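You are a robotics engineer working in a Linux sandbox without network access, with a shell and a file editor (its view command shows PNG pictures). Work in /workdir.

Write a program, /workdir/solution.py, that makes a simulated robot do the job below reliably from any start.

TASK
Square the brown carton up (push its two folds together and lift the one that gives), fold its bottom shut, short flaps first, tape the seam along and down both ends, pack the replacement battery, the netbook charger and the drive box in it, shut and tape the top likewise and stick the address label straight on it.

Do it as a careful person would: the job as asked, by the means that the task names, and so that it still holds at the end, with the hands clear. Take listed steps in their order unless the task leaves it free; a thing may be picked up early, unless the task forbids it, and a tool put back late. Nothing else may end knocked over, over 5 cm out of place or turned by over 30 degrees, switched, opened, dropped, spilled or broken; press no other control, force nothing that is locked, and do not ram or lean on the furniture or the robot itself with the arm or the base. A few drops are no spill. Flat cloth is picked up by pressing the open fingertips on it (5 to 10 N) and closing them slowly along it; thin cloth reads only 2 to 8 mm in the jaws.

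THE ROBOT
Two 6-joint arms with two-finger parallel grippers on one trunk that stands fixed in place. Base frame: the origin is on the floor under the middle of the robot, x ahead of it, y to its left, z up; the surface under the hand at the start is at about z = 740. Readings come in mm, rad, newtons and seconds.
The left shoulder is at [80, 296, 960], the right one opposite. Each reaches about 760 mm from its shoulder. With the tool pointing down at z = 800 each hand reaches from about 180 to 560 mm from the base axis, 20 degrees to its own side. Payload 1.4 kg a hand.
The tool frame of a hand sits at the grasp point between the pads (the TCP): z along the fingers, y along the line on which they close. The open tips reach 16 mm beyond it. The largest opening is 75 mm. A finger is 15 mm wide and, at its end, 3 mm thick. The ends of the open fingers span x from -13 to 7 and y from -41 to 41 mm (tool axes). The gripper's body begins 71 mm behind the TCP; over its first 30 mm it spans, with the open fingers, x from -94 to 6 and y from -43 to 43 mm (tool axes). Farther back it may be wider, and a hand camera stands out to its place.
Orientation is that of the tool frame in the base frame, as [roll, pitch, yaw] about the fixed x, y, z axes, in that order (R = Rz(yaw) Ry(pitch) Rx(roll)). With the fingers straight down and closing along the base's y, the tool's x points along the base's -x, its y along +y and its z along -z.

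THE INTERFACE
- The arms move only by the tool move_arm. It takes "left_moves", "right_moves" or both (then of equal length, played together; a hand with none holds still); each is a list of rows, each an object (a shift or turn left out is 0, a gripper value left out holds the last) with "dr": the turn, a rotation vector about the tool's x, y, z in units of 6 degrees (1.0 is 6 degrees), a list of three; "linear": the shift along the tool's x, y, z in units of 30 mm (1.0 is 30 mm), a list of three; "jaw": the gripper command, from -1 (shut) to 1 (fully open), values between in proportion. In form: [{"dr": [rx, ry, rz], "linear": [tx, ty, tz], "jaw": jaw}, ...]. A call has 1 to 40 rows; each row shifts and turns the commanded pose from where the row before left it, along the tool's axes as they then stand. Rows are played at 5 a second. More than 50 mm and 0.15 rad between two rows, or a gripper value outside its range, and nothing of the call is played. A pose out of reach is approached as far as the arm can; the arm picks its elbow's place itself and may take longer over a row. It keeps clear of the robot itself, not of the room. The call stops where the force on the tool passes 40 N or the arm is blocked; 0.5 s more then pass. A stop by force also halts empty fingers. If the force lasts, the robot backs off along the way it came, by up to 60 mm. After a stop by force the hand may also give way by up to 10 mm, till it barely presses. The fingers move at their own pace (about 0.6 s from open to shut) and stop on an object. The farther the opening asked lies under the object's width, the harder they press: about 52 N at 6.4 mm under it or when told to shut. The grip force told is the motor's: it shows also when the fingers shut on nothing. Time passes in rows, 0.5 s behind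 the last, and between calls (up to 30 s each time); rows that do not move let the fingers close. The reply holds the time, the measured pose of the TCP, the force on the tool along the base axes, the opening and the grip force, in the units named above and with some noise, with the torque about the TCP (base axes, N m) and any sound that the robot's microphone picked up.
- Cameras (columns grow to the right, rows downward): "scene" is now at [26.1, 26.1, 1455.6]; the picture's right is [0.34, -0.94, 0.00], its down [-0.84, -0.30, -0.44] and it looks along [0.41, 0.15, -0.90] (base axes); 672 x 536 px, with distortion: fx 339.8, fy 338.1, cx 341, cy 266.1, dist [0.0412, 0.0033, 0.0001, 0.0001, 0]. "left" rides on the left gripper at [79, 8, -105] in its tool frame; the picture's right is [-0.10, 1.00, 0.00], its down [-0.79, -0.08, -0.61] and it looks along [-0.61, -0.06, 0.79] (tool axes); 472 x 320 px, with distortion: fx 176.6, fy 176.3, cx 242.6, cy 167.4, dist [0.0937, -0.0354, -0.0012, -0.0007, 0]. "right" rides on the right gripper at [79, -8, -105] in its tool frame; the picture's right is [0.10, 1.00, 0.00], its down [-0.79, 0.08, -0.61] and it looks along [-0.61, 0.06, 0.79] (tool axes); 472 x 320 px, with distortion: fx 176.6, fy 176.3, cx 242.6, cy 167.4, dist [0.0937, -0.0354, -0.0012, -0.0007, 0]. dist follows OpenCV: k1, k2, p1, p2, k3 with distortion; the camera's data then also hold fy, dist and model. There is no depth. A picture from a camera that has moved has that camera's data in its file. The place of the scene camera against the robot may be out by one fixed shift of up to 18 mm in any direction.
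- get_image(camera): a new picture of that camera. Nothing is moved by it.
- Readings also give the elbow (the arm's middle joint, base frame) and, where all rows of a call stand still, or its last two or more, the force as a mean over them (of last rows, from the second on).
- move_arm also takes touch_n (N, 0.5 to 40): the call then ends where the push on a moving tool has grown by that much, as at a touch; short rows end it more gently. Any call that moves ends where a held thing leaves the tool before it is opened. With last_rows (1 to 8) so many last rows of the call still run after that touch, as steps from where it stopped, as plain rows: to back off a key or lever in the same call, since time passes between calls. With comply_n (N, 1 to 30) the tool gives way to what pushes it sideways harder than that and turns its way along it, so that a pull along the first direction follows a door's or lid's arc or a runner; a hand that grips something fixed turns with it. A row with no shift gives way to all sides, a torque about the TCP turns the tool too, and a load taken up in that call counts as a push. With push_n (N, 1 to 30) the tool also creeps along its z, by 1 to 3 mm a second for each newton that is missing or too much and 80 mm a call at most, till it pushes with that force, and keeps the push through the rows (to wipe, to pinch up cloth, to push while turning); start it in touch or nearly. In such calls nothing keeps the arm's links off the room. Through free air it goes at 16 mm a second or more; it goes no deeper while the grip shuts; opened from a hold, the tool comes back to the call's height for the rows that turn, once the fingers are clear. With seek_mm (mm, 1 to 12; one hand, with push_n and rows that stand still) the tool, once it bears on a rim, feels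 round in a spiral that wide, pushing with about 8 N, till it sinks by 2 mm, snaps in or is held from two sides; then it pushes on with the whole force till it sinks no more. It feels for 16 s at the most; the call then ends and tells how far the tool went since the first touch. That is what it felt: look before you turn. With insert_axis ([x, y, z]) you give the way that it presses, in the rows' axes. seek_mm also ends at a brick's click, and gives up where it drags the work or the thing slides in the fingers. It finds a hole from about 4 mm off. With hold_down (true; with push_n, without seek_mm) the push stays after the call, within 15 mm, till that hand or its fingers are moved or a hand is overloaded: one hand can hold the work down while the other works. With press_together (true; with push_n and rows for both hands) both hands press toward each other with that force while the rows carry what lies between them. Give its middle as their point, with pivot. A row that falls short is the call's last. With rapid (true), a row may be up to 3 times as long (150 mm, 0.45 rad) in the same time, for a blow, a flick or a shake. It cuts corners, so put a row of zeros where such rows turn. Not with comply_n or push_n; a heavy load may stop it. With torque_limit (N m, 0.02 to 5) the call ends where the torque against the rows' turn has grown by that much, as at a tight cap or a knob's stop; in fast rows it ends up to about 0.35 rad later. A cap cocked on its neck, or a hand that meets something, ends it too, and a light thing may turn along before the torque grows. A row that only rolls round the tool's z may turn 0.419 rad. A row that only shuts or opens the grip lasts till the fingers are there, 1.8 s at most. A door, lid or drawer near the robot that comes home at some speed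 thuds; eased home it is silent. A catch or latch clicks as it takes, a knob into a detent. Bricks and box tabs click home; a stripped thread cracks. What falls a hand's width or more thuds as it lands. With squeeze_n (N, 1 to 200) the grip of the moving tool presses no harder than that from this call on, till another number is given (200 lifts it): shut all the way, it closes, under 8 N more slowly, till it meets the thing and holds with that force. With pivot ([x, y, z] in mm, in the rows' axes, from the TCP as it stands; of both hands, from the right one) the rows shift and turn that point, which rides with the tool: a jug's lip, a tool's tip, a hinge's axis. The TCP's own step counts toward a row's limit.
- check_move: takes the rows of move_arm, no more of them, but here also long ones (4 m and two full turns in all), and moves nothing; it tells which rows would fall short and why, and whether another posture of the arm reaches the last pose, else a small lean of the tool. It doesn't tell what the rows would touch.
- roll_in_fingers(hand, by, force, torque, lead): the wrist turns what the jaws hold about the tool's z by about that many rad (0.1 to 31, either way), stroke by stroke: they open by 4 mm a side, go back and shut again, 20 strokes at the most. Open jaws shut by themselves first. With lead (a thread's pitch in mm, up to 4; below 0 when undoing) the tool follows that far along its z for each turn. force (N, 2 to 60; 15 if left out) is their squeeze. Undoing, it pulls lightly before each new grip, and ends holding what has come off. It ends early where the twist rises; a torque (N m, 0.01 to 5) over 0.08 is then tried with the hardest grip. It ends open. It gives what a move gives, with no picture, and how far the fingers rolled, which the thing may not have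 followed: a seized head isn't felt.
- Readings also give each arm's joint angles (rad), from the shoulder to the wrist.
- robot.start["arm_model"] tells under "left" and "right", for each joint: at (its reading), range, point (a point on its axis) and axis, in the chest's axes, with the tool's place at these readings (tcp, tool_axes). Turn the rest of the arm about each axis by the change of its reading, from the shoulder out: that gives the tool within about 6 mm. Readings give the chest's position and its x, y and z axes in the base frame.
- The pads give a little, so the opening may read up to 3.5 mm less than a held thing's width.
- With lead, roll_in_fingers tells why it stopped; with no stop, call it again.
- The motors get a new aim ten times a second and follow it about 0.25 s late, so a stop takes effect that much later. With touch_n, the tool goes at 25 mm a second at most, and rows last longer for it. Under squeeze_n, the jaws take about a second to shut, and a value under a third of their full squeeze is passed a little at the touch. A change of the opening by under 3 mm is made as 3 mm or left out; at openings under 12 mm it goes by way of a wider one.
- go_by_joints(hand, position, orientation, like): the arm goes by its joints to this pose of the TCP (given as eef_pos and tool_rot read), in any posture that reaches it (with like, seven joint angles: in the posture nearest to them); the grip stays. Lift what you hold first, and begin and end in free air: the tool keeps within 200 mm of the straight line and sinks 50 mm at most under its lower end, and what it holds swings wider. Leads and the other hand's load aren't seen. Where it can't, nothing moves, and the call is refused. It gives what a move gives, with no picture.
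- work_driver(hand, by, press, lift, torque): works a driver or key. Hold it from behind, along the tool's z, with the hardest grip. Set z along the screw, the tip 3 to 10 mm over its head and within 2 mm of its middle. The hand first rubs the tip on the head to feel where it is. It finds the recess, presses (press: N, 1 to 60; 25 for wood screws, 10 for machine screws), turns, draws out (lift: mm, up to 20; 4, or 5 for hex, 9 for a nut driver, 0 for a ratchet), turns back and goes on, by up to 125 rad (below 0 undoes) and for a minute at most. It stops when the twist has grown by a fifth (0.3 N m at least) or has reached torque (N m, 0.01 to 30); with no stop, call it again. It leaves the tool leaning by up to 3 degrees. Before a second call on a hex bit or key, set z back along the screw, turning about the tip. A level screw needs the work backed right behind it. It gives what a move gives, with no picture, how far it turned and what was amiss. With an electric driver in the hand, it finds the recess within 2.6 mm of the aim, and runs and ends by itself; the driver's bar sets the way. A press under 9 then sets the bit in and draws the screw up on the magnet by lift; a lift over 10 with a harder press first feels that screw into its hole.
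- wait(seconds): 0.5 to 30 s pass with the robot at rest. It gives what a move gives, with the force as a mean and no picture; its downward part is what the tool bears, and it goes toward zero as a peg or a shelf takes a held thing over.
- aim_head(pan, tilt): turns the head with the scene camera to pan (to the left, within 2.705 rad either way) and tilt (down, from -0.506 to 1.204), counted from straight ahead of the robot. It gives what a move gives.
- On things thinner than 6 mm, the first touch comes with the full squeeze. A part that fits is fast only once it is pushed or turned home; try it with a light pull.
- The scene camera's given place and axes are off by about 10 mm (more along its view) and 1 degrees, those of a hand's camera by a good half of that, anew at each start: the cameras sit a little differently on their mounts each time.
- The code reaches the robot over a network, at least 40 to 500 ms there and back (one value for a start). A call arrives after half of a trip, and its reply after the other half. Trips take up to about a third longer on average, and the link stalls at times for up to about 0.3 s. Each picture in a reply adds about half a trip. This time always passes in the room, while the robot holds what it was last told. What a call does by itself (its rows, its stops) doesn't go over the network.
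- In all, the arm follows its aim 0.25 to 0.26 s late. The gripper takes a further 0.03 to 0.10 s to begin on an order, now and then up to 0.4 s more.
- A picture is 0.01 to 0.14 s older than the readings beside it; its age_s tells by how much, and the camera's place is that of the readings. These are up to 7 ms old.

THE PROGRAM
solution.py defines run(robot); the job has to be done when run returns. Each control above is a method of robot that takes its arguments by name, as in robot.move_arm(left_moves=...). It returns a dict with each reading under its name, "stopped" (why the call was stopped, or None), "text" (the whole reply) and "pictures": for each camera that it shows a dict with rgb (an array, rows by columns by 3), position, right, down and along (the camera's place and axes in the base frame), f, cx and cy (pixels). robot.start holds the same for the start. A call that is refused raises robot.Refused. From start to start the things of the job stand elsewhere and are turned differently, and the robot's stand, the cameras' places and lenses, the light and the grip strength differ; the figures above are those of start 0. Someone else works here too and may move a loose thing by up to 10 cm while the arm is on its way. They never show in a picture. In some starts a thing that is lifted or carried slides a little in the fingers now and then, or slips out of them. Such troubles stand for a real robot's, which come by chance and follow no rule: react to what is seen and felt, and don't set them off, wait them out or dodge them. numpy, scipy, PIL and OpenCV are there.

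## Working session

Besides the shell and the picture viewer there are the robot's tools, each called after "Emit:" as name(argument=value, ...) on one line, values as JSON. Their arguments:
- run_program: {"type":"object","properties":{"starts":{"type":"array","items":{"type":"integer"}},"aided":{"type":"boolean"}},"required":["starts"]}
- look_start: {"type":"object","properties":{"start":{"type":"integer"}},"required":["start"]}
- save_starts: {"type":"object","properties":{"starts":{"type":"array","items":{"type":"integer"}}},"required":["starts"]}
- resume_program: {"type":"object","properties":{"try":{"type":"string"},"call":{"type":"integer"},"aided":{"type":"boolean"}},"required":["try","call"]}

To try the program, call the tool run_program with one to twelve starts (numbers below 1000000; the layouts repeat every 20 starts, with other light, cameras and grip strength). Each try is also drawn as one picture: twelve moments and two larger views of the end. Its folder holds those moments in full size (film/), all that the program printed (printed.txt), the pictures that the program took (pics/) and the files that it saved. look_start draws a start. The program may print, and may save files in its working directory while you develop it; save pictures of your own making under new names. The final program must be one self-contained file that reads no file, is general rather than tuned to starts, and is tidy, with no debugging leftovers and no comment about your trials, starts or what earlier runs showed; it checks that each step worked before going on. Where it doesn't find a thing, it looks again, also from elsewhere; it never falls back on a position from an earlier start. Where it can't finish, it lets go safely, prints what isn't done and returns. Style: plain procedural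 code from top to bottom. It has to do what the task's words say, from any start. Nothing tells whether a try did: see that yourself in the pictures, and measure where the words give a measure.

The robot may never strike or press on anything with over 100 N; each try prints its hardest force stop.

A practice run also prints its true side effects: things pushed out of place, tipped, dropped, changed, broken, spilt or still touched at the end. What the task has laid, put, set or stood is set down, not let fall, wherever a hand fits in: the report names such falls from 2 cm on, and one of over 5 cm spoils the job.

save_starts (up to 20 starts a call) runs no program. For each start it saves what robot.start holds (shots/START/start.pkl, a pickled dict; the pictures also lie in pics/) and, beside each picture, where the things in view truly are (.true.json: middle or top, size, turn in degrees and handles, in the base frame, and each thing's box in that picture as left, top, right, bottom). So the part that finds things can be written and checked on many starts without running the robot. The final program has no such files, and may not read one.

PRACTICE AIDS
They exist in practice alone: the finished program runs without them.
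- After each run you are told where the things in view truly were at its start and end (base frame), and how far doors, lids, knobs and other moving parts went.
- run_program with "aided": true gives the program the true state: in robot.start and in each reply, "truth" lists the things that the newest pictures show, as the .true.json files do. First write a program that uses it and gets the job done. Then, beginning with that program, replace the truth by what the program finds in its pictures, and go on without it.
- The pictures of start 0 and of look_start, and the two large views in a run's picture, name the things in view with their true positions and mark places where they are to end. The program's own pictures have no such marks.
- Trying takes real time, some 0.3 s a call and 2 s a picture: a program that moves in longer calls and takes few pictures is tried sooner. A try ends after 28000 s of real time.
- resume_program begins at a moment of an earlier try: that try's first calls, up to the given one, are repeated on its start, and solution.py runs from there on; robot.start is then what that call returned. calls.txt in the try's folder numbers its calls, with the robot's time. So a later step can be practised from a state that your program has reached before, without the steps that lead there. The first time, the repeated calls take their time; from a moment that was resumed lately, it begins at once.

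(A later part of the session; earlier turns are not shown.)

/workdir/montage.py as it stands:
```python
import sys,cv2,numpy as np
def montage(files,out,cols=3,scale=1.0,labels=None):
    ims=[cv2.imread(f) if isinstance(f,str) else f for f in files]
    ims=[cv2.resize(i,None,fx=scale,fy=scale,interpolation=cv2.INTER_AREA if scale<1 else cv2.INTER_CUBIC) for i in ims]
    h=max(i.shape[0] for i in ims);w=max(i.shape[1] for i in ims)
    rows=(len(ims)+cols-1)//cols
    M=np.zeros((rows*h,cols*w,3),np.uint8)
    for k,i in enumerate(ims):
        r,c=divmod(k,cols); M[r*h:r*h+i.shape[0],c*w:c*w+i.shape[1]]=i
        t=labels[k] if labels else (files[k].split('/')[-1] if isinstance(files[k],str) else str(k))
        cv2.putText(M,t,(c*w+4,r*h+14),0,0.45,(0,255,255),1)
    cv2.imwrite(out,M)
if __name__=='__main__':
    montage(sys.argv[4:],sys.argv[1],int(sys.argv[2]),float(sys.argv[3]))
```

```bash
cd /workdir; cat src/label.py; cat src/main.py
```

```text
# ---------------------------------------------------------------- the label
# It is pinched at the end that sticks out of the feeder, and laid along the seam. A label's frame has y toward its free end.

FREE = 98.0                                     # its length beyond the fingertips
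PIN = 30.0                                      # where the other hand pins it down


def pinch_at(camera_side, pitch, y, z):
    return tip_pose(vec(0, y, z), pinching(camera_side, Z, pitch)[1])


def peeling_poses(camera_side, pitch):
    """The hand before the feeder, at the label and on its way off with it, in the feeder's frame."""
    return [pinch_at(camera_side, pitch, y - 67, z + 75) for y, z in ((-34, 5), (0, 2), (-4, 14), (-20, 35), (-50, 70), (-55, 135))]


def sticking_poses(camera_side, pitch):
    """The hand that brings the label's free end down on the carton and swings down about it, in the label's frame there."""
    return [pinch_at(camera_side, pitch, 57 - FREE * np.cos(a), 4 + FREE * np.sin(a) + up)
            for a, up in zip(np.radians(np.r_[pitch + 12, np.linspace(pitch + 12, 0, 13)]), [40] + [0] * 13)]


def leaving_poses(camera_side, pitch):
    """The hand that slips off the label once that is pressed on."""
    return [pinch_at(camera_side, pitch, 57 - FREE + y, 4 + z) for y, z in ((0, 3), (-8, 5), (-16, 6), (-30, 10), (-45, 28))]


def on_top(spot, pose):
    """A pose in the frame of a label that lies at a spot of the shut carton."""
    return placed(things["carton"].state, raised(placed(spot, pose), 97 - TABLE))


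def fingertips(spot, R, y, z=0):
    return on_top(spot, tip_pose(vec(0, y, z) + Z * 7.5 * np.abs(R[..., 2, :1]), R))


def pinner(arm, spot, partner):
    """The ease and the orientation of the hand that pins the label's free end down while the other lets go of it."""
    R = tools((0, 15, 30, 45, 55), 20, 30)
    ease = np.minimum(*[ease_of(arm, fingertips(spot, R, PIN, z), ("carton",), partner, 0) for z in (0, 45)])
    k = np.argmax(np.minimum(ease, 15) - tilt_of(R) / 15)
    return ease[k], R[k]


def presser(spot):
    """The arm that presses the label on, and its orientation with the fingertips side by side."""
    R, options = tools((0, 15, 30, 42), 30, 30), []
    R = R[np.abs(R[:, 2, 1]) < 0.01]
    for arm in bot.arms.values():
        ease = np.min([ease_of(arm, fingertips(spot, R, y, z), ("carton",), NOBODY, 36) for y in (-48, 48) for z in (0, 35)], axis=0)
        score = np.minimum(ease, 15) + 8 * np.abs(R[:, 0, 1]) - tilt_of(R) / 15
        options.append((score.max(), arm, R[score.argmax()]))
    return max(options, key=lambda option: option[0])[1:]


def peeling_ease(arm, camera_side, pitch):
    poses = placed(things["feeder"].state, stacked(peeling_poses(camera_side, pitch)))
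    return ease_of(arm, poses, ("feeder",), NOBODY, 30, ITEMS).min()


def label_plan():
    """The ease and the way to label: the arm, the side of its camera and its pitch at the feeder, the spot on the carton,
    the pitch there and the other hand's orientation."""
    options = []
    for arm in bot.arms.values():
        for camera_side in (1, -1):
            taking = max((min(peeling_ease(arm, camera_side, pitch), 18) - abs(pitch - 35) / 5, pitch) for pitch in range(25, 56, 5))
            for y, way, pitch in grid_of((-22, 22), (-90, 90), (35, 45)):
                spot = vec(0, y, way)
                poses = on_top(spot, stacked(sticking_poses(camera_side, pitch) + leaving_poses(camera_side, pitch)))
                ease = ease_of(arm, poses, ("carton",), NOBODY, 10).min()
                if ease > 0:
                    pressing, R = pinner(other(arm), spot, body(arm, joints_for(arm, *picked(poses, [-5, -1]))[0], 10).reshape(-1, 4))
                    options.append((min(ease, taking[0], pressing) - pitch / 10, arm, camera_side, taking[1], spot, pitch, R))
    return max(options, key=lambda option: option[0], default=(-99,))


def take_label(arm, camera_side, pitch):
    """Pinch the label and peel it off. If the jaws catch the feeder's lip, they try again farther out."""
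    feeder = things["feeder"]
    park(other(arm))
    arm.jaw = 30
    for _ in range(3):
        reach_to(arm, placed(feeder.state, peeling_poses(camera_side, pitch)[0]))
        if locate("feeder", arm.side) < 20:
            break
    before, at, *away = [placed(feeder.state, pose) for pose in peeling_poses(camera_side, pitch)]
    for short in np.outer((0, 5, 10), frame_of(feeder.state)[1][:, 1]):
        go(arm, before[0] - short, before[1], step=6)
        settle(arm)
        go(arm, at[0] - short, at[1], step=5)
        set_jaw(arm, 0, squeeze_n=40)
        if arm.width < 2.5:
            break
        set_jaw(arm, 30)
    else:
        go(arm, *before, step=6, learn=False)
        raise Trouble("the jaws caught the feeder")
    away = [(p - short, R) for p, R in [at] + away]
    follow((arm, sum((line(a, b, 6) for a, b in zip(away, away[1:])), [])), learn=False)
    arm.holds = np.array([(x, 0, z, 12) for x in (-30, 0, 30) for z in (30, 70, 105)], float)


def dab(arm, spot, R, y):
    go(arm, *fingertips(spot, R, y, 16), step=8)
    go(arm, *fingertips(spot, R, y, 2), step=6, learn=False)
    press(arm, [fingertips(spot, R, y)] * 3, -Z * 8)


def stick_label(arm, camera_side, spot, pitch, R):
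    helper = other(arm)
    for _ in range(3):
        reach_to(arm, on_top(spot, sticking_poses(camera_side, pitch)[0]))
        if still_there("carton"):
            break
    above, first, *arc = [on_top(spot, pose) for pose in sticking_poses(camera_side, pitch)]
    go(arm, *above, step=8)
    go(arm, *raised(first, 12), step=6)
    settle(arm)
    follow((arm, line(arm.goal, first, 4) + arc), learn=False)
    arm.holds = ()
    helper.jaw = 0
    reach_to(helper, fingertips(spot, R, PIN, 45))
    dab(helper, spot, R, PIN)
    arm.jaw = 8
    off = [on_top(spot, pose) for pose in leaving_poses(camera_side, pitch)]
    follow((arm, [raised(arc[-1], z) for z in (1, 2, 3)] + sum((line(a, b, 4) for a, b in zip(off, off[1:])), [])), learn=False)
    park(arm)
    let_off(helper, Z * 35)


def press_label(spot):
    arm, R = presser(spot)
    park(other(arm))
    arm.jaw = 36
    reach_to(arm, fingertips(spot, R, 12, 35))
    for y in (12, -10, -30, -48, 30, 48):
        dab(arm, spot, R, y)
        let_off(arm, Z * 16)
    go(arm, *raised(arm.goal, 20))


def check_label(spot):
    """Find the label on the carton and see that it lies along the seam."""
    locate("carton")
    place = on_top(spot, (np.zeros(3), np.eye(3)))[0]
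    yaw = things["carton"].state[2] + spot[2]
    label = SimpleNamespace(name="label", state=vec(*place[:2], yaw), model=[part(Z * 97.5, (38, 57, 0.2), WHITE)])
    fit = refit(look("scene"), label, 35)
    if fit < 0.42 or abs(label.state[2] - yaw) > 10:
        raise Trouble("the label does not lie straight on the carton")


def label_in_hand():
    return any(len(arm.holds) and not arm.held for arm in bot.arms.values())


def apply_label():
    if not label_in_hand():
        if label_plan()[0] < -3:
            slide("carton", facing(things["carton"].state, bot.work), [Z * 97], 75, 10)
        ease, *bot.labelling = label_plan()
        if ease < -10:
            raise Trouble("the label can't be brought to the carton")
        take_label(*bot.labelling[:3])
    arm, camera_side, _, spot, pitch, R = bot.labelling
    stick_label(arm, camera_side, spot, pitch, R)
    press_label(spot)
    check_label(spot)


def return_label():
    """Leave a label that could not be stuck on where it came from."""
    arm, camera_side, pitch = bot.labelling[:3]
    before, at, *away = [placed(things["feeder"].state, pose) for pose in peeling_poses(camera_side, pitch)]
    travel(arm, away[-1])
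    go(arm, *raised(at, 4), step=8, learn=False)
    arm.holds = ()
    set_jaw(arm, 20)
    go(arm, *before, step=6, learn=False)
    park(arm)

# ---------------------------------------------------------------- the job

def plan_places():
    """Choose the places for the work as if the items were not there; they are moved out of the way."""
    real = dict(things)
    for name in ITEMS:
        del things[name]
    bot.work, bot.grip = work_place()
    squaring, gun = squaring_place(), new_thing("gun", *ready_place())
    tipping, bot.packing = tipping_place(bot.work), packing_place()
    bot.packing_grips = packing_grips(bot.packing)
    upturned, upright = landing(squaring, 161, bot.work)[3], landing(on_its_side(tipping), 94, bot.packing)[3]
    bot.needed = [placed_balls(squaring, squaring_space()), placed_balls(tipping, tipping_space()), balls_of(parts_of(gun))]
    bot.needed += [swept(a, facing(a, b), (122, 85, 30)) for a, b in (
        (upturned, bot.work), (bot.work, tipping), (upright, bot.packing), (bot.packing, bot.work))]
    things.update(real)


def make_room():
    """While all items are still easy to get at, move those that lie where the carton will be, or will bar the way to them."""
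    for name in ITEMS:
        now = things[name].state[None]
        if min(item_gap(name, now, zone)[0] for zone in bot.needed) < 10 or awkwardness(name, now) > 8:
            move_item(name, bot.needed[0], None, items_after(name))


def square_up():
    for force in (21, 20, 22, 23):
        carton = things["carton"]
        if carton.model is lying:
            clear_zone(placed_balls(carton.state, squaring_space()))
        else:
            make_ready_to_square()
        if open_carton(force):
            return
    raise Trouble("the carton does not open")


def stand_on_end():
    carton = things["carton"]
    if carton.model is lying and not stand_up(bot.work if carton.state[3] > 120 else packing_place()):
        raise Trouble("the jaws missed or lost the carton's flap")


def shut_short_flaps():
    if not fold_short_flaps():
        raise Trouble("a short flap did not go down")


def shut_long_flaps():
    if not fold_long_flaps():
        raise Trouble("a long flap did not go down")


def ready_the_gun():
    turn_gun(ready_place())


def put_the_gun_back():
    turn_gun(bot.home)


STEPS = (("find the things", survey),
         ("plan the work", plan_places),
         ("make room", make_room),
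         ("square the carton up", square_up),
         ("stand it bottom up", stand_on_end),
         ("fold the bottom's short flaps", shut_short_flaps),
         ("fold the bottom's long flaps", shut_long_flaps),
         ("lay the tape gun ready", ready_the_gun),
         ("tape the bottom", tape),
         ("tip the carton over", tip_over),
         ("stand it upright", stand_on_end),
         ("pack it", pack),
         ("fold the top's short flaps", shut_short_flaps),
         ("fold the top's long flaps", shut_long_flaps),
         ("tape the top", tape),
         ("put the tape gun back", put_the_gun_back),
         ("stick the label on", apply_label))


def let_go():
    """Bring both hands clear, after putting what they hold back where it came from."""
    for arm in bot.arms.values():
        arm.point = TIP
        if not arm.held and arm.jaw < 5 and 0.5 < arm.width < 9:
            set_jaw(arm, 20)
        here = pose_of(arm)
        if gaps(body(arm, arm.q)).min() < 20:
            let_off(arm, Z * 35 - here[1][:, 2] * 25)
    for arm in sorted(bot.arms.values(), key=lambda arm: bool(arm.held)):
        if arm.held:
            put_down(arm, arm.held.state)
        park(arm)


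def attempt(step):
    """Do a step, from a fresh look at the table, and try it again if it goes wrong. Tells whether it is done."""
    faults = Trouble, bot.robot.Refused, ValueError         # the last comes from a search that is left with no choice
    for _ in range(5):
        try:
            if step is not survey:
                look_round()
            step()
            return True
        except faults as fault:
            print("Trouble:", fault)
        with suppress(*faults):
            let_go()
    if step is apply_label and label_in_hand():
        with suppress(*faults):
            return_label()
    return False


def run(robot):
    connect(robot)
    for k, (_, step) in enumerate(STEPS):
        if not attempt(step):
            print("Not done:", "; ".join(name for name, _ in STEPS[k:]))
            return
    print("The carton is packed, taped and labelled.")
```

```bash
cd /workdir; grep -n "def best_move" -A75 src/handle.py; sed -n 70,78p runs/108_start186/calls.txt | cut -c1-260; ls runs/108_start186/v07*png; grep -h "best_move" runs/10[678]_start*/log.txt | awk '{for(i=1;i<=NF;i++) if($i ~ /^-?[0-9]+$/){print $i; break}}' | sort -n | uniq -c | head -30
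```

```text
369:def best_move(name, zone, handy, movable, taker="left"):
370-    """The best way to put an item down outside a zone: score, arm, grip and goal. The movable items may have to give way."""
371-    grips, now = item_grips(name), things[name].state
372-    states = grid_of(np.arange(bot.table[0] + 12, 600, 25), np.arange(bot.table[1] - 14, -400, -24), now[2] + np.arange(-90, 91, 15))
373-    states = states[(item_gap(name, states, zone) > 16) & (apart(states, now) > 20)]
374-    spread = placed_balls(states, balls_of(MODELS[name], 50))
375-    room = gaps(spread, skip=movable + (name, "table")).min(1)
376-    cost = apart(states, now) / 100 + np.clip(50 - room, 0, 30) / 6
377-    cost += sum(3 * (thing_gap(spread, things[item]).min(1) < 35) for item in movable)
378-    cost += 99 * ((room < 20) | (on_table(spread).min(1) < -12)) + (0 if handy else hindrance(name, states))
379-    states, cost = (a[np.argsort(cost)[:min(1200, (cost < 99).sum())]] for a in (states, cost))
380-    if handy:
381-        cost += sum(40 * (grip_ease(bot.arms[taker], name, states, some, movable).max(1) < 10) for some in (handy, grips))
382-    else:
383-        cost += awkwardness(name, states)
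384-    options = [(-np.inf, None, None, None)]
385-    for arm in bot.arms.values():
386-        here = np.minimum(grip_ease(arm, name, now[None], grips)[0], 18)
387-        if here.max() > 2 and len(states):
388-            some = picked(grips, here > 2)
389-            ease = np.minimum(grip_ease(arm, name, states, some, movable), here[here > 2])
390-            score = ease * 0.7 - 100 * (ease < 2) - cost[:, None] - tilt_of(some[1]) / 12
391-            i, k = np.unravel_index(score.argmax(), score.shape)
392-            options.append((score[i, k], arm, picked(some, k), states[i]))
393-    return max(options, key=lambda option: option[0])
394-
395-
396-def move_item(name, zone, handy=None, movable=()):
397-    """Put an item down outside a zone; if there is room, also off the places needed later and where it is handy for packing.
398-
399-    With handy, some grips, it goes where the left hand can take it by one of these, or else at all.
400-    Where the hand that reaches it finds no such place, it lays it down for the other hand."""
401-    for _ in range(6):
402-        now = things[name].state[None]
403-        gap = -np.inf if handy else item_gap(name, now, zone)[0]
404-        score, arm, grip, goal = best_move(name, zone, handy, movable)
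405-        if score < -70 and 1 < gap < (np.inf if arm else 10):
406-            return
407-        if arm is None:
408-            fetch_nearer(name)
409-            continue
410-        relayed = score < -70
411-        if relayed:
412-            score, arm, grip, goal = best_move(name, NOBODY, item_grips(name), movable, other(arm).side)
413-        if score < -70:
414-            raise Trouble("no room for the " + name)
415-        before, after = (hindrance(name, state) + 8 * (awkwardness(name, state) > 8) for state in (now, goal[None]))
416-        if gap > 10 and after > before - 2:
417-            return
418-        place = placed_balls(goal, balls_of([part(Z, MODELS[name][0][2] + vec(12, 20, 0), UNSEEN)], 14))
419-        in_way = [item for item in movable if item_gap(item, things[item].state[None], place) < 10]
420-        if in_way or movable and grip_ease(arm, name, goal[None], stacked([grip])) < 5:
421-            for item in in_way:
422-                move_item(item, np.vstack([zone, place]))
423-            movable = ()
424-            continue
425-        park(other(arm))
426-        if take_item(arm, name, grip):
427-            go(arm, *raised(arm.goal, 45), step=10)
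428-            put_down(arm, goal)
429-            if not relayed:
430-                return
431-    raise Trouble("the %s could not be moved" % name)
432-
433-
434-def items_after(name):
435-    return tuple(item for item in ITEMS[ITEMS.index(name) + 1:] if item in things)
436-
437-
438-def item_gap(name, states, zone):
439-    """How far an item lies from the low balls of a zone, for each of its states."""
440-    low = zone[zone[:, 2] - zone[:, 3] < TABLE + 45]
441-    cells = np.unique((low[:, :2] / 8).round(), axis=0) * 8
442-    origin, axes = frame_of(states)
443-    x, y = np.moveaxis(np.abs((cells - origin[:, None, :2]) @ axes[:, :2, :2]) - MODELS[name][0][2][:2], -1, 0)
444-    return corner_gap(x, y).min(1)
70 202.4 s move_arm
71 203.4 s wait
72 203.5 s get_image
73 205.7 s move_arm
74 207.7 s move_arm
75 209.8 s move_arm
76 211.0 s move_arm
77 213.1 s move_arm
78 220.0 s move_arm
runs/108_start186/v072_right.png
     19 -999
      1 -24
      1 -22
      1 -17
      2 -16
      1 -15
      1 -14
      1 -12
      1 -11
      2 -9
      1 -8
      4 -6
      4 -5
      2 -4
      4 -3
      3 -2
      4 -1
      3 0
      2 1
      5 2
      5 3
      4 4
      3 5
      8 6
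      9 7
      8 8
     14 9
     19 10
     17 11
     23 12
```

```bash
cd /workdir; grep -n "labelling\|bot.rips\b.*=\|def connect" -r src/*.py | cut -c1-170; grep -n "def connect" -A16 src/motion.py; grep -n "^bot = " -A4 src/*.py; sed -n 1,200p runs/108_start183/log.txt | awk '/===== 13 /{f=1} /checkpoint 14 /{f=0} f' | cut -c1-170 | head -24
```

```text
src/debug.py:29:def world(): return dict(arms={h:dict(vars(a)) for h,a in bot.arms.items()},T=DBG.T,n=DBG.n,bot={k:v for k,v in vars(bot).items() if k not in('robot','rep
src/label.py:163:        ease, *bot.labelling = label_plan()
src/label.py:166:        take_label(*bot.labelling[:3])
src/label.py:167:    arm, camera_side, _, spot, pitch, R = bot.labelling
src/label.py:175:    arm, camera_side, pitch = bot.labelling[:3]
src/motion.py:42:def connect(robot):
src/tape.py:242:    bot.rips = np.maximum(bot.rips, rips)
src/tape.py:245:    bot.rips = np.zeros(3)
42:def connect(robot):
43-    bot.robot = robot
44-    bot.arms = {side: SimpleNamespace(side=side, bias=np.zeros(6), drive=np.zeros(6), cal=np.zeros(15),
45-                                      load=None, held=None, holds=(), push=np.zeros(3), point=TIP, jaw=75.0) for side in SIDES}
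46-    take_readings(robot.start)
47-    for arm in bot.arms.values():
48-        arm.aim = forward(arm.side, arm.q)[:2]
49-        arm.goal = pose_of(arm)
50-    return bot.arms["left"], bot.arms["right"]
51-
52-
53-def joint_torques(arm, q, force, at):
54-    """Torques that a force at a tool point puts on the joints."""
55-    p, R, pts, axes = forward(arm.side, q)
56-    return (np.cross((p + R @ at)[..., None, :] - pts, force) * axes).sum(-1) / 1000
57-
58-
src/motion.py:13:bot = SimpleNamespace(robot=None, reply=None, arms={}, scene_cal=np.zeros(6), table=None,
src/motion.py-14-                      home=None, fallen=set(), heard="", rips=np.zeros(3))
src/motion.py-15-
src/motion.py-16-
src/motion.py-17-class Trouble(Exception):
===== 13 tape the top t 1708.6
  [740] take gun right True 21.9
  [760] grip_seen gun [0. 0. 0.] [0. 0. 0.]
  [773] run_roller [ 0. -1.  2.] [0. 0. 0.] r [ 1.  0. -1.]
  [780] run_roller [ 1. -1.  2.] [0. 0. 0.] r [0. 0. 1.]
  [783] settle l [ 4. -1.  6.]
  [799] run_roller [ 3. -1.  3.] [0. 0. 0.] r [1. 0. 1.]
Trouble: the tape did not stick all the way
  [804] STOP stopped in row 25 (right hand): the held thing left the tool; the commanded pose is now the measured one
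  [805] dropped gun
  [808] seek gun [ 447.2 -466.1   26.9]
  [810] refit carton scene 0.43 [413.9  35.8 169.5  94.   82.8  84.5  89.7  93.2  -2.2]
  [812] refit carton scene 0.46 [411.2  35.8 169.7  94.   90.1  90.   88.9  92.9  -1.8]
  [812] tell_apart [409.9  36.5 169.3  94.   86.7  89.3  49.5  51.7   0.2]
  [814] settle r [-5.  3. -3.]
  [819] take gun right True 21.9
  [839] grip_seen gun [-1.  0. -4.] [-1.  2.  0.]
  [844] heard: rip
  [846] heard: rip
  [851] heard: rip
  [852] run_roller [-5. -4.  4.] [2. 1. 0.] r [4. 1. 8.]
  [856] heard: rip
  [857] heard: rip
  [858] heard: rip, rip
```

View /workdir/runs/108_start186/v072_right.png

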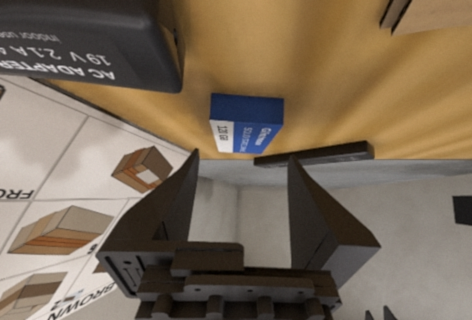

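```bash
cd /workdir; ls runs/108_start183/v7[3-9]*png runs/108_start183/v8[0-4]*png | tr '\n' ' '; grep -n "def grip_seen" -A42 src/handle.py; python montage.py tmp/m3.png 3 0.9 $(ls runs/108_start183/v7[4-9]*png runs/108_start183/v80*png | head -6)
```

```text
runs/108_start183/v732_scene.png runs/108_start183/v737_right.png runs/108_start183/v749_scene.png runs/108_start183/v756_right.png runs/108_start183/v758_left.png runs/108_start183/v760_scene.png runs/108_start183/v808_scene.png runs/108_start183/v810_scene.png runs/108_start183/v812_scene.png runs/108_start183/v816_right.png runs/108_start183/v828_scene.png runs/108_start183/v835_right.png runs/108_start183/v837_left.png runs/108_start183/v839_scene.png 254:def grip_seen(arm, name, grip, cameras):
255-    """The hand's pose in the frame of what it holds, as some cameras show it: the thing may have slid between the pads."""
256-    views, (p, R) = [look(camera) for camera in cameras], pose_of(arm)
257-
258-    def slid(by):
259-        return shifted(grip, np.r_[grip[1] @ by[:3], grip[1] @ np.radians(by[3:])])
260-
261-    def model(by):
262-        at, axes = slid(by)[0], R @ slid(by)[1].T
263-        return [(p + axes @ (middle - at) - Z * TABLE, axes @ own, *rest) for middle, own, *rest in MODELS[name]]
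264-
265-    thing = SimpleNamespace(model=model, state=np.zeros(9))
266-    free = [(thing.state, 0, vec(1e-3, 1e-3, 1e-3, 6, 0.7, 5, 0.7, 4, 0.7))] + [(view.nudge, 0, 2 * NUDGE_SPREAD) for view in views]
267-    fits = adjust(views, [thing], free, (9, 6, 4, 3))
268-    return slid(thing.state[3:]) if max(fits) > 0.4 else grip
269-
270-
271-def take(arm, name, grip, jaw, widths, squeeze, load):
272-    """Grip a thing. Tells whether it is in the hand; it is not if it had been moved or the jaws missed it."""
273-    thing = things[name]
274-    arm.jaw = jaw
275-    reach_to(arm, backed(placed(thing.state, grip), 55))
276-    if locate(name, arm.side) > 20:
277-        return False
278-    pose = placed(thing.state, grip)
279-    go(arm, *backed(pose, 30), step=10)
280-    stopped = go(arm, *pose, step=7, learn=False)
281-    if not stopped and lag(arm) < 7:
282-        settle(arm)
283-    set_jaw(arm, 0, squeeze_n=squeeze)
284-    if stopped or np.abs(arm.width - widths).min() > 5:
285-        set_jaw(arm, jaw)
286-        go(arm, *backed(pose, 55), step=10, learn=False)
287-        return False
288-    grip = grip[0] + X * ((pose_of(arm)[0] - pose[0]) @ frame_of(thing.state)[1]), grip[1]
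289-    arm.holds, arm.load = held_balls(MODELS[name], grip), (load[0], (load[1] - grip[0]) @ grip[1])
290-    arm.held = SimpleNamespace(name=name, state=things.pop(name).state, grip=grip, jaw=jaw, width=arm.width)
291-    return True
292-
293-
294-def dropped(arm):
295-    """Note that what the hand held now lies somewhere under it, on the table or in the open carton. Tells its name."""
296-    held, carton = arm.held, things["carton"]
```

View /workdir/tmp/m3.png

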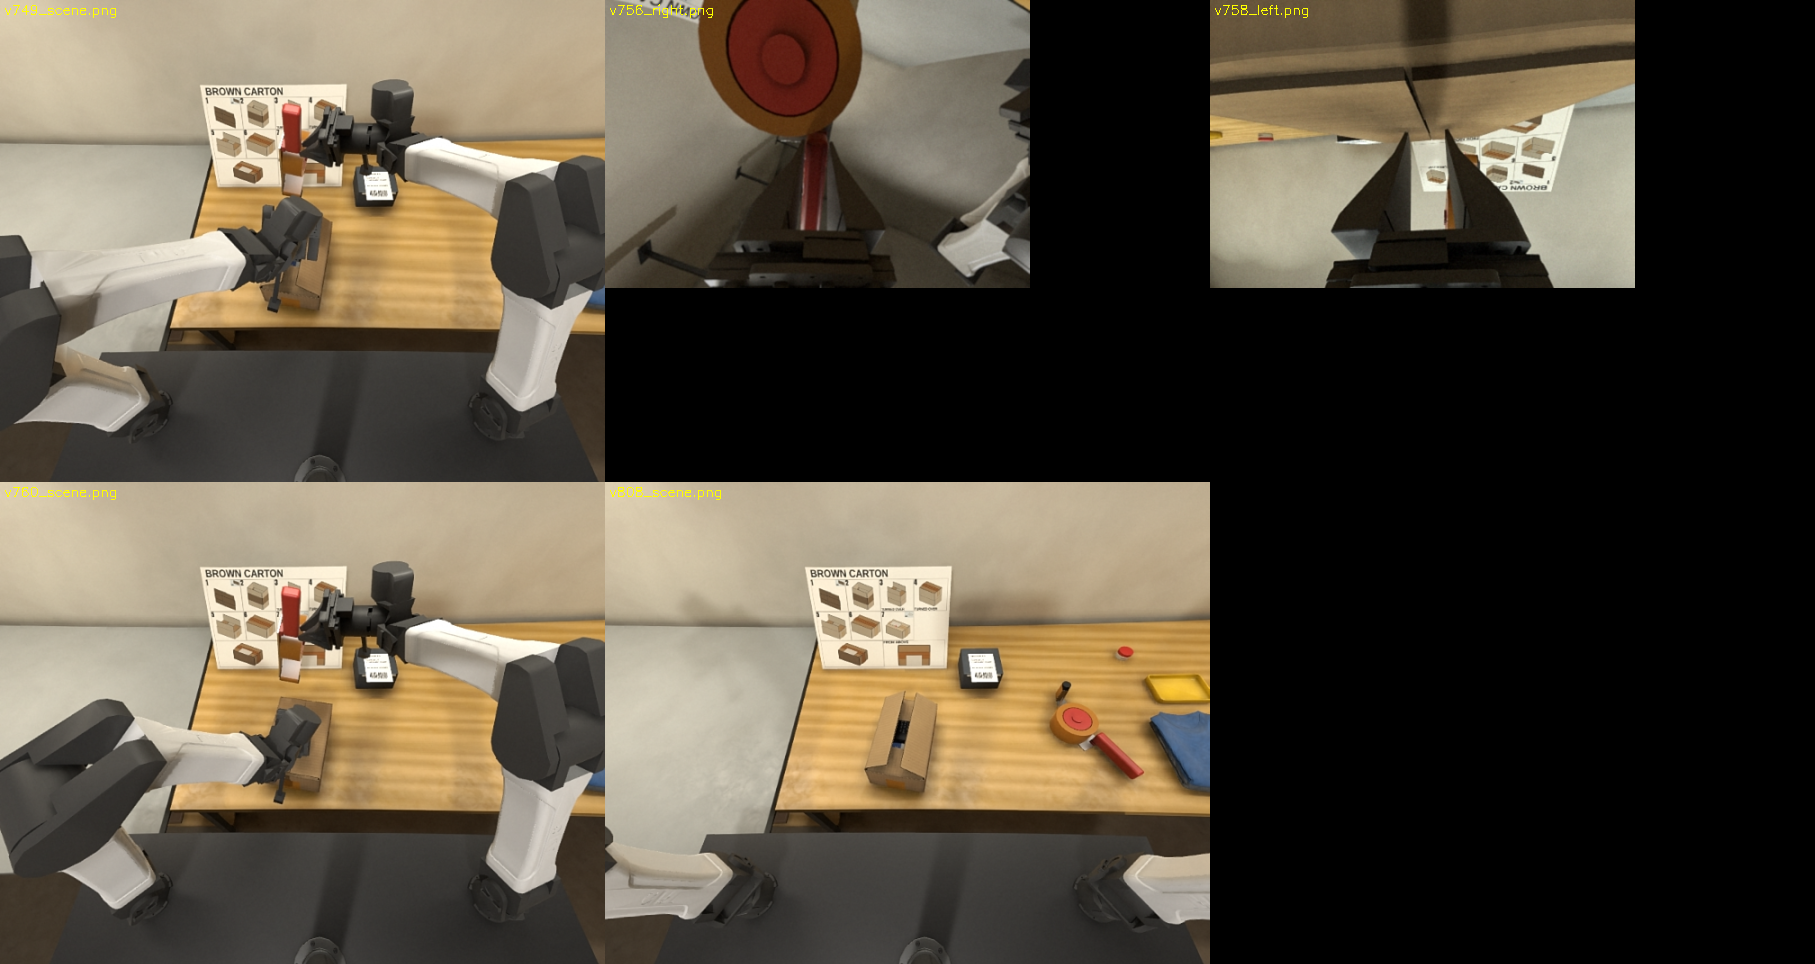

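```bash
cd /workdir; python - <<'E'
import cv2,numpy as np
d='runs/108_start183/'
def c(f): 
    im=cv2.imread(d+f)
    return cv2.resize(im[40:260,250:470],(480,480)) if 'scene' in f else cv2.resize(im,(708,480))
cv2.imwrite('tmp/m3.png',np.vstack([np.hstack([c('v760_scene.png'),c('v756_right.png')]),np.hstack([c('v839_scene.png'),c('v835_right.png')])]))
E
grep -h "grip_seen gun" runs/10[678]_start*/log.txt | sed 's/.*grip_seen gun//' | tr -d '[]' | awk '{m=0; for(i=1;i<=6;i++){a=($i<0?-$i:$i); if(a>m)m=a}; if(m>6) print}' | head -30; grep -c "grip_seen gun \[0. 0. 0.\] \[0. 0. 0.\]" runs/10[678]_start*/log.txt | grep -v ":0"; grep -n "def put_down" -A32 src/handle.py; grep -n "def adjust" -A36 src/vision.py
```

```text
 -3.  0. -6.  0.  7. -0.
 -2.  0. -8.  0.  6. -0.
  1. -0. -7. -0.  4.  0.
 -7. -0. -8. -0.  2.  0.
 -8.  0. -6. -0.  4. -0.
  1. -0. -8.  0.  6. -0.
  3. -0. -5.  0. 12. -0.
  0.  0. -3. -0.  7. -0.
  1.  0. -5.  0.  8. -1.
 -0. -0. -7. -0.  5.  0.
 -3.  0. -7. -0.  8. -0.
  1. -0. -8. 0. 5. 0.
 -1. -0. -5. -0.  7.  0.
  1. -0. -5. -0.  8.  0.
  1. -0. -7. -0.  4.  0.
  1. -0. -7. -0.  5.  0.
 -1.  0.  3. -0.  7. -0.
 11. -0. 22. 0. 4. 1.
 -8.  0.  1. -0.  0. -0.
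 -2. -0. -8.  0.  6. -0.
 -6.  0. -8. -0.  0.  0.
runs/107_start178/log.txt:1
runs/108_start183/log.txt:1
318:def put_down(arm, goal):
319-    """Lay what the hand holds on the table."""
320-    held = arm.held
321-    travel(arm, raised(placed(goal, held.grip), 40))
322-    pose = placed(goal, grip_seen(arm, held.name, held.grip, (arm.side,)))
323-    go(arm, *raised(pose, 20), step=8)
324-    settle(arm)
325-    set_down(arm, pose, held.jaw)
326-    new_thing(held.name, *goal)
327-    go(arm, *backed(pose, 55), step=10)
328-    locate(held.name, arm.side)
329-
330-
331-WEIGHTS = {"battery": 3.0, "charger": 1.8, "drive box": 1.3}
332-
333-
334-def take_item(arm, name, grip):
335-    half = MODELS[name][0][2]
336-    return take(arm, name, grip, open_for(name), 2 * half[1:] - 1, 14 if name == "drive box" else 35, (WEIGHTS[name], Z * half[2]))
337-
338-
339-def grip_ease(arm, name, states, grips, without=()):
340-    """The ease of each grip on an item in each state."""
341-    poses = placed(states[:, None], grips)
342-    return np.minimum(*[ease_of(arm, backed(poses, by), ("table",), NOBODY, open_for(name), without + (name,)) for by in (0, 55)])
343-
344-
345-def fetch_nearer(name):
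346-    """Slide an item that no grip reaches to where one does."""
347-    now, balls = things[name].state, balls_of(MODELS[name])
348-    states = now + grid_of(range(-135, 76, 15), range(-75, 76, 15), (0,))
349-    gripping = np.max([grip_ease(arm, name, states, item_grips(name)).max(1) for arm in bot.arms.values()], axis=0)
350-    room = [gaps(placed_balls(on_way, balls), skip=(name, "table")).min(1) + 5 for on_way in (states, (states + now) / 2)]
201:def adjust(views, shown, free, reaches=(6, 4, 3), more=list):
202-    """Change the free arrays till the edges of the shown things lie where the views have them.
203-
204-    Each entry of free is (array, expected values, their spread); more gives further errors to make small.
205-    Tells the share of edges that fit in each view."""
206-    expected, spread = (np.concatenate([np.broadcast_to(f[i], f[0].shape) for f in free]) for i in (1, 2))
207-
208-    def errors(x):
209-        for (array, _, _), values in zip(free, np.split(expected + x * spread, np.cumsum([len(f[0]) for f in free]))):
210-            array[:] = values
211-        parts = [parts_of(thing) for thing in shown]
212-        return [np.concatenate([edge_errors(view, pose, p, m) for p, m in zip(parts, row)])
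213-                for view, pose, row in zip(views, map(camera_pose, views), marks)] + [np.ravel(more())]
214-
215-    x = (np.concatenate([f[0] for f in free]) - expected) / spread
216-    for reach in reaches:
217-        marks = [[edge_marks(view, thing, mask, reach) for thing in shown] for view, mask in zip(views, map(open_pixels, views))]
218-        weights = [np.concatenate([m.weight for m in row]) for row in marks] + [np.full(np.size(more()), 30.0)]
219-        e = np.concatenate(errors(x))
220-        slope = np.column_stack([(np.concatenate(errors(x + 1e-3 * step)) - e) / 1e-3 for step in np.eye(len(x))])
221-        change = np.zeros(len(x))
222-        for scale in np.geomspace(reach, max(0.5, reach / 6), 8):
223-            w = np.concatenate(weights) / (1 + ((e + slope @ change) / scale) ** 2)
224-            change = -np.linalg.solve(slope.T @ (slope * w[:, None]) + np.eye(len(x)), slope.T @ (e * w) + x)
225-        x = x + change
226-        left = errors(x)
227-    return [((np.abs(e) < 1) & (w > 0.2)).sum() / max(len(e), 20) for e, w in zip(left[:-1], weights)]
```

View /workdir/tmp/m3.png

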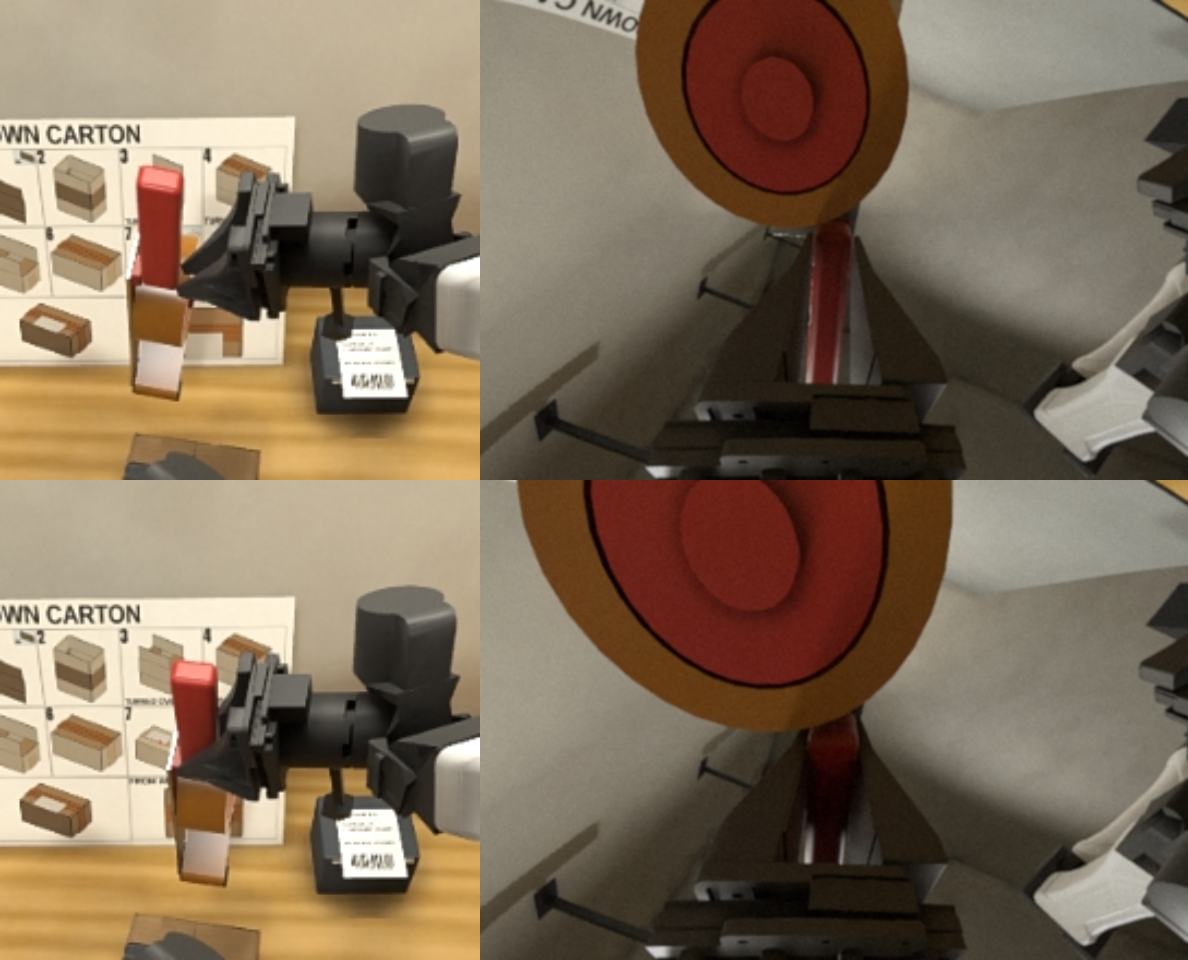

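```bash
cd /workdir; cat off.py | cut -c1-220; grep -n "grip_seen" src/*.py | cut -c1-200; grep -n -B3 -A12 "grip_seen gun \[0. 0. 0.\] \[0. 0. 0.\]" runs/107_start178/log.txt | cut -c1-160; grep -n -B2 -A8 "grip_seen gun \[11" runs/10[678]_start*/log.txt | cut -c1-160; grep -n "def set_down" -A16 src/handle.py
```

```text
for f in open('/workdir/parts.txt').read().split()+['debug']: exec(open(f'/workdir/src/{f}.py').read())
print=_print
import sys,glob
from montage import montage
bot.arms={s:SimpleNamespace(side=s,bias=np.zeros(6),drive=np.zeros(6),cal=np.zeros(15),load=None,held=None,holds=(),push=np.zeros(3),point=TIP,jaw=40.,width=40.,q=vec(-0.95,0,1.25,1.2,np.pi/2,0)) for s in SIDES}
L,R=bot.arms['left'],bot.arms['right']
def load_view(path,camera=None,whole=True):
    d=pickle.load(open(path,'rb')); camera=camera or path[:-4].split('_')[-1]
    if whole and 'things' in d: set_world(d)
    else:
        for h,a in bot.arms.items(): vars(a).update({k:v for k,v in d['arms'][h].items() if k!='cal'})
    v=view_from({'pictures':{camera:d['p']}},camera); v.rgb=d['p']['rgb']; v.truth=d.get('truth'); return v
def drawn(view,k=2,shown=None,crop=True):
    im=cv2.resize(view.rgb[:,:,::-1],None,fx=k,fy=k,interpolation=cv2.INTER_CUBIC); mask=open_pixels(view); pose=camera_pose(view); U=[]
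    cs=cv2.findContours((cv2.resize(mask,None,fx=k,fy=k)>.99).astype('u1'),cv2.RETR_LIST,cv2.CHAIN_APPROX_SIMPLE)[0]; cv2.drawContours(im,cs,-1,(255,0,255),1)
    for t in shown or things.values():
        m=edge_marks(view,t,mask,3); e=edge_errors(view,pose,parts_of(t),m)
        for u,e_,w in zip(m.pixels+m.normal*e[:,None],e,m.weight):
            u=(u+.5)*k-.5; U.append(u); cv2.circle(im,tuple((u*16).astype(int)),14,(0,255,0) if abs(e_)<1 and w>.2 else (0,0,255),-1,cv2.LINE_AA,4)
    if crop and U: lo=np.maximum(np.min(U,0)-25,0).astype(int); hi=(np.max(U,0)+25).astype(int); im=im[lo[1]:hi[1],lo[0]:hi[0]]
    return im
def truth_of(run):
    T={}
    for f in sorted(glob.glob(f'/workdir/runs/{run}/*.pkl')):
        for t in pickle.load(open(f,'rb')).get('truth') or []: T[t['name']]=t
    return T
src/debug.py:118:trace('grip_seen',lambda r,arm,n,g,c:(n,(r[0]-g[0]).round(),np.degrees(rotvec(g[1].T@r[1])).round()))
src/handle.py:254:def grip_seen(arm, name, grip, cameras):
src/handle.py:322:    pose = placed(goal, grip_seen(arm, held.name, held.grip, (arm.side,)))
src/pack.py:127:    grip = grip_seen(arm, name, arm.held.grip, (arm.side,))
src/tape.py:224:    grip = grip_seen(right, "gun", grip, ("right", "left", "scene"))
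204-Trouble: the tape gun ran off its way
205-  [980] STOP stopped in row 11 (right hand): the arm was blocked; the commanded pose is now the measured one
206-  [984] heard: snap
207:  [987] grip_seen gun [0. 0. 0.] [0. 0. 0.]
208-  [993] set_down r [ 1. -2.  2.]
209-  [996] refit gun right 0.55 [ 492.9 -530.    35.4]
210-  [996] locate gun right 15 [ 492.9 -530.    35.4]
211-  [996] put_down right [ 478.9 -535.    35.8]
212-  [1001] tell_apart [425.8  78.  165.1  94.   90.   90.   88.9  88.4  -1. ]
213-  [1012] take gun right True 21.9
214-  [1029] grip_seen gun [-5.  0. -2.] [-0.  1.  0.]
215-  [1034] heard: rip
216-  [1035] heard: rip
217-  [1038] STOP stopped in row 12 (right hand): the arm was blocked; the commanded pose is now the measured one
218-  [1043] heard: rip
219-  [1044] heard: rip
runs/108_start183/log.txt-181-===== 14 put the tape gun back t 2166.8
runs/108_start183/log.txt-182-  [908] take gun right True 21.9
runs/108_start183/log.txt:183:  [912] grip_seen gun [11. -0. 22.] [0. 4. 1.]
runs/108_start183/log.txt-184-  [918] set_down r [-11.   3. -11.]
runs/108_start183/log.txt-185-  [921] put_down right [ 466.3 -418.9    9.4]
runs/108_start183/log.txt-186-#921 done
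runs/108_start183/log.txt-187-== checkpoint 15 call 921
runs/108_start183/log.txt-188-===== 15 stick the label on t 2213.4
runs/108_start183/log.txt-189-  [924] label_plan 14 right 1 35 [  0. -22.  90.] 35.0
runs/108_start183/log.txt-190-  [924] label_plan 14 right 1 35 [  0. -22.  90.] 35.0
runs/108_start183/log.txt-191-  [939] take_label 0.5
309:def set_down(arm, pose, jaw):
310-    """Lower what the hand holds from a little above a pose till it rests, and open the jaws."""
311-    go(arm, *raised(pose, 2), step=6, learn=False)
312-    arm.load = None
313-    press(arm, [raised(pose, 1), pose, pose], np.zeros(3))
314-    arm.held, arm.holds = None, ()
315-    set_jaw(arm, jaw)
316-
317-
318-def put_down(arm, goal):
319-    """Lay what the hand holds on the table."""
320-    held = arm.held
321-    travel(arm, raised(placed(goal, held.grip), 40))
322-    pose = placed(goal, grip_seen(arm, held.name, held.grip, (arm.side,)))
323-    go(arm, *raised(pose, 20), step=8)
324-    settle(arm)
325-    set_down(arm, pose, held.jaw)
```

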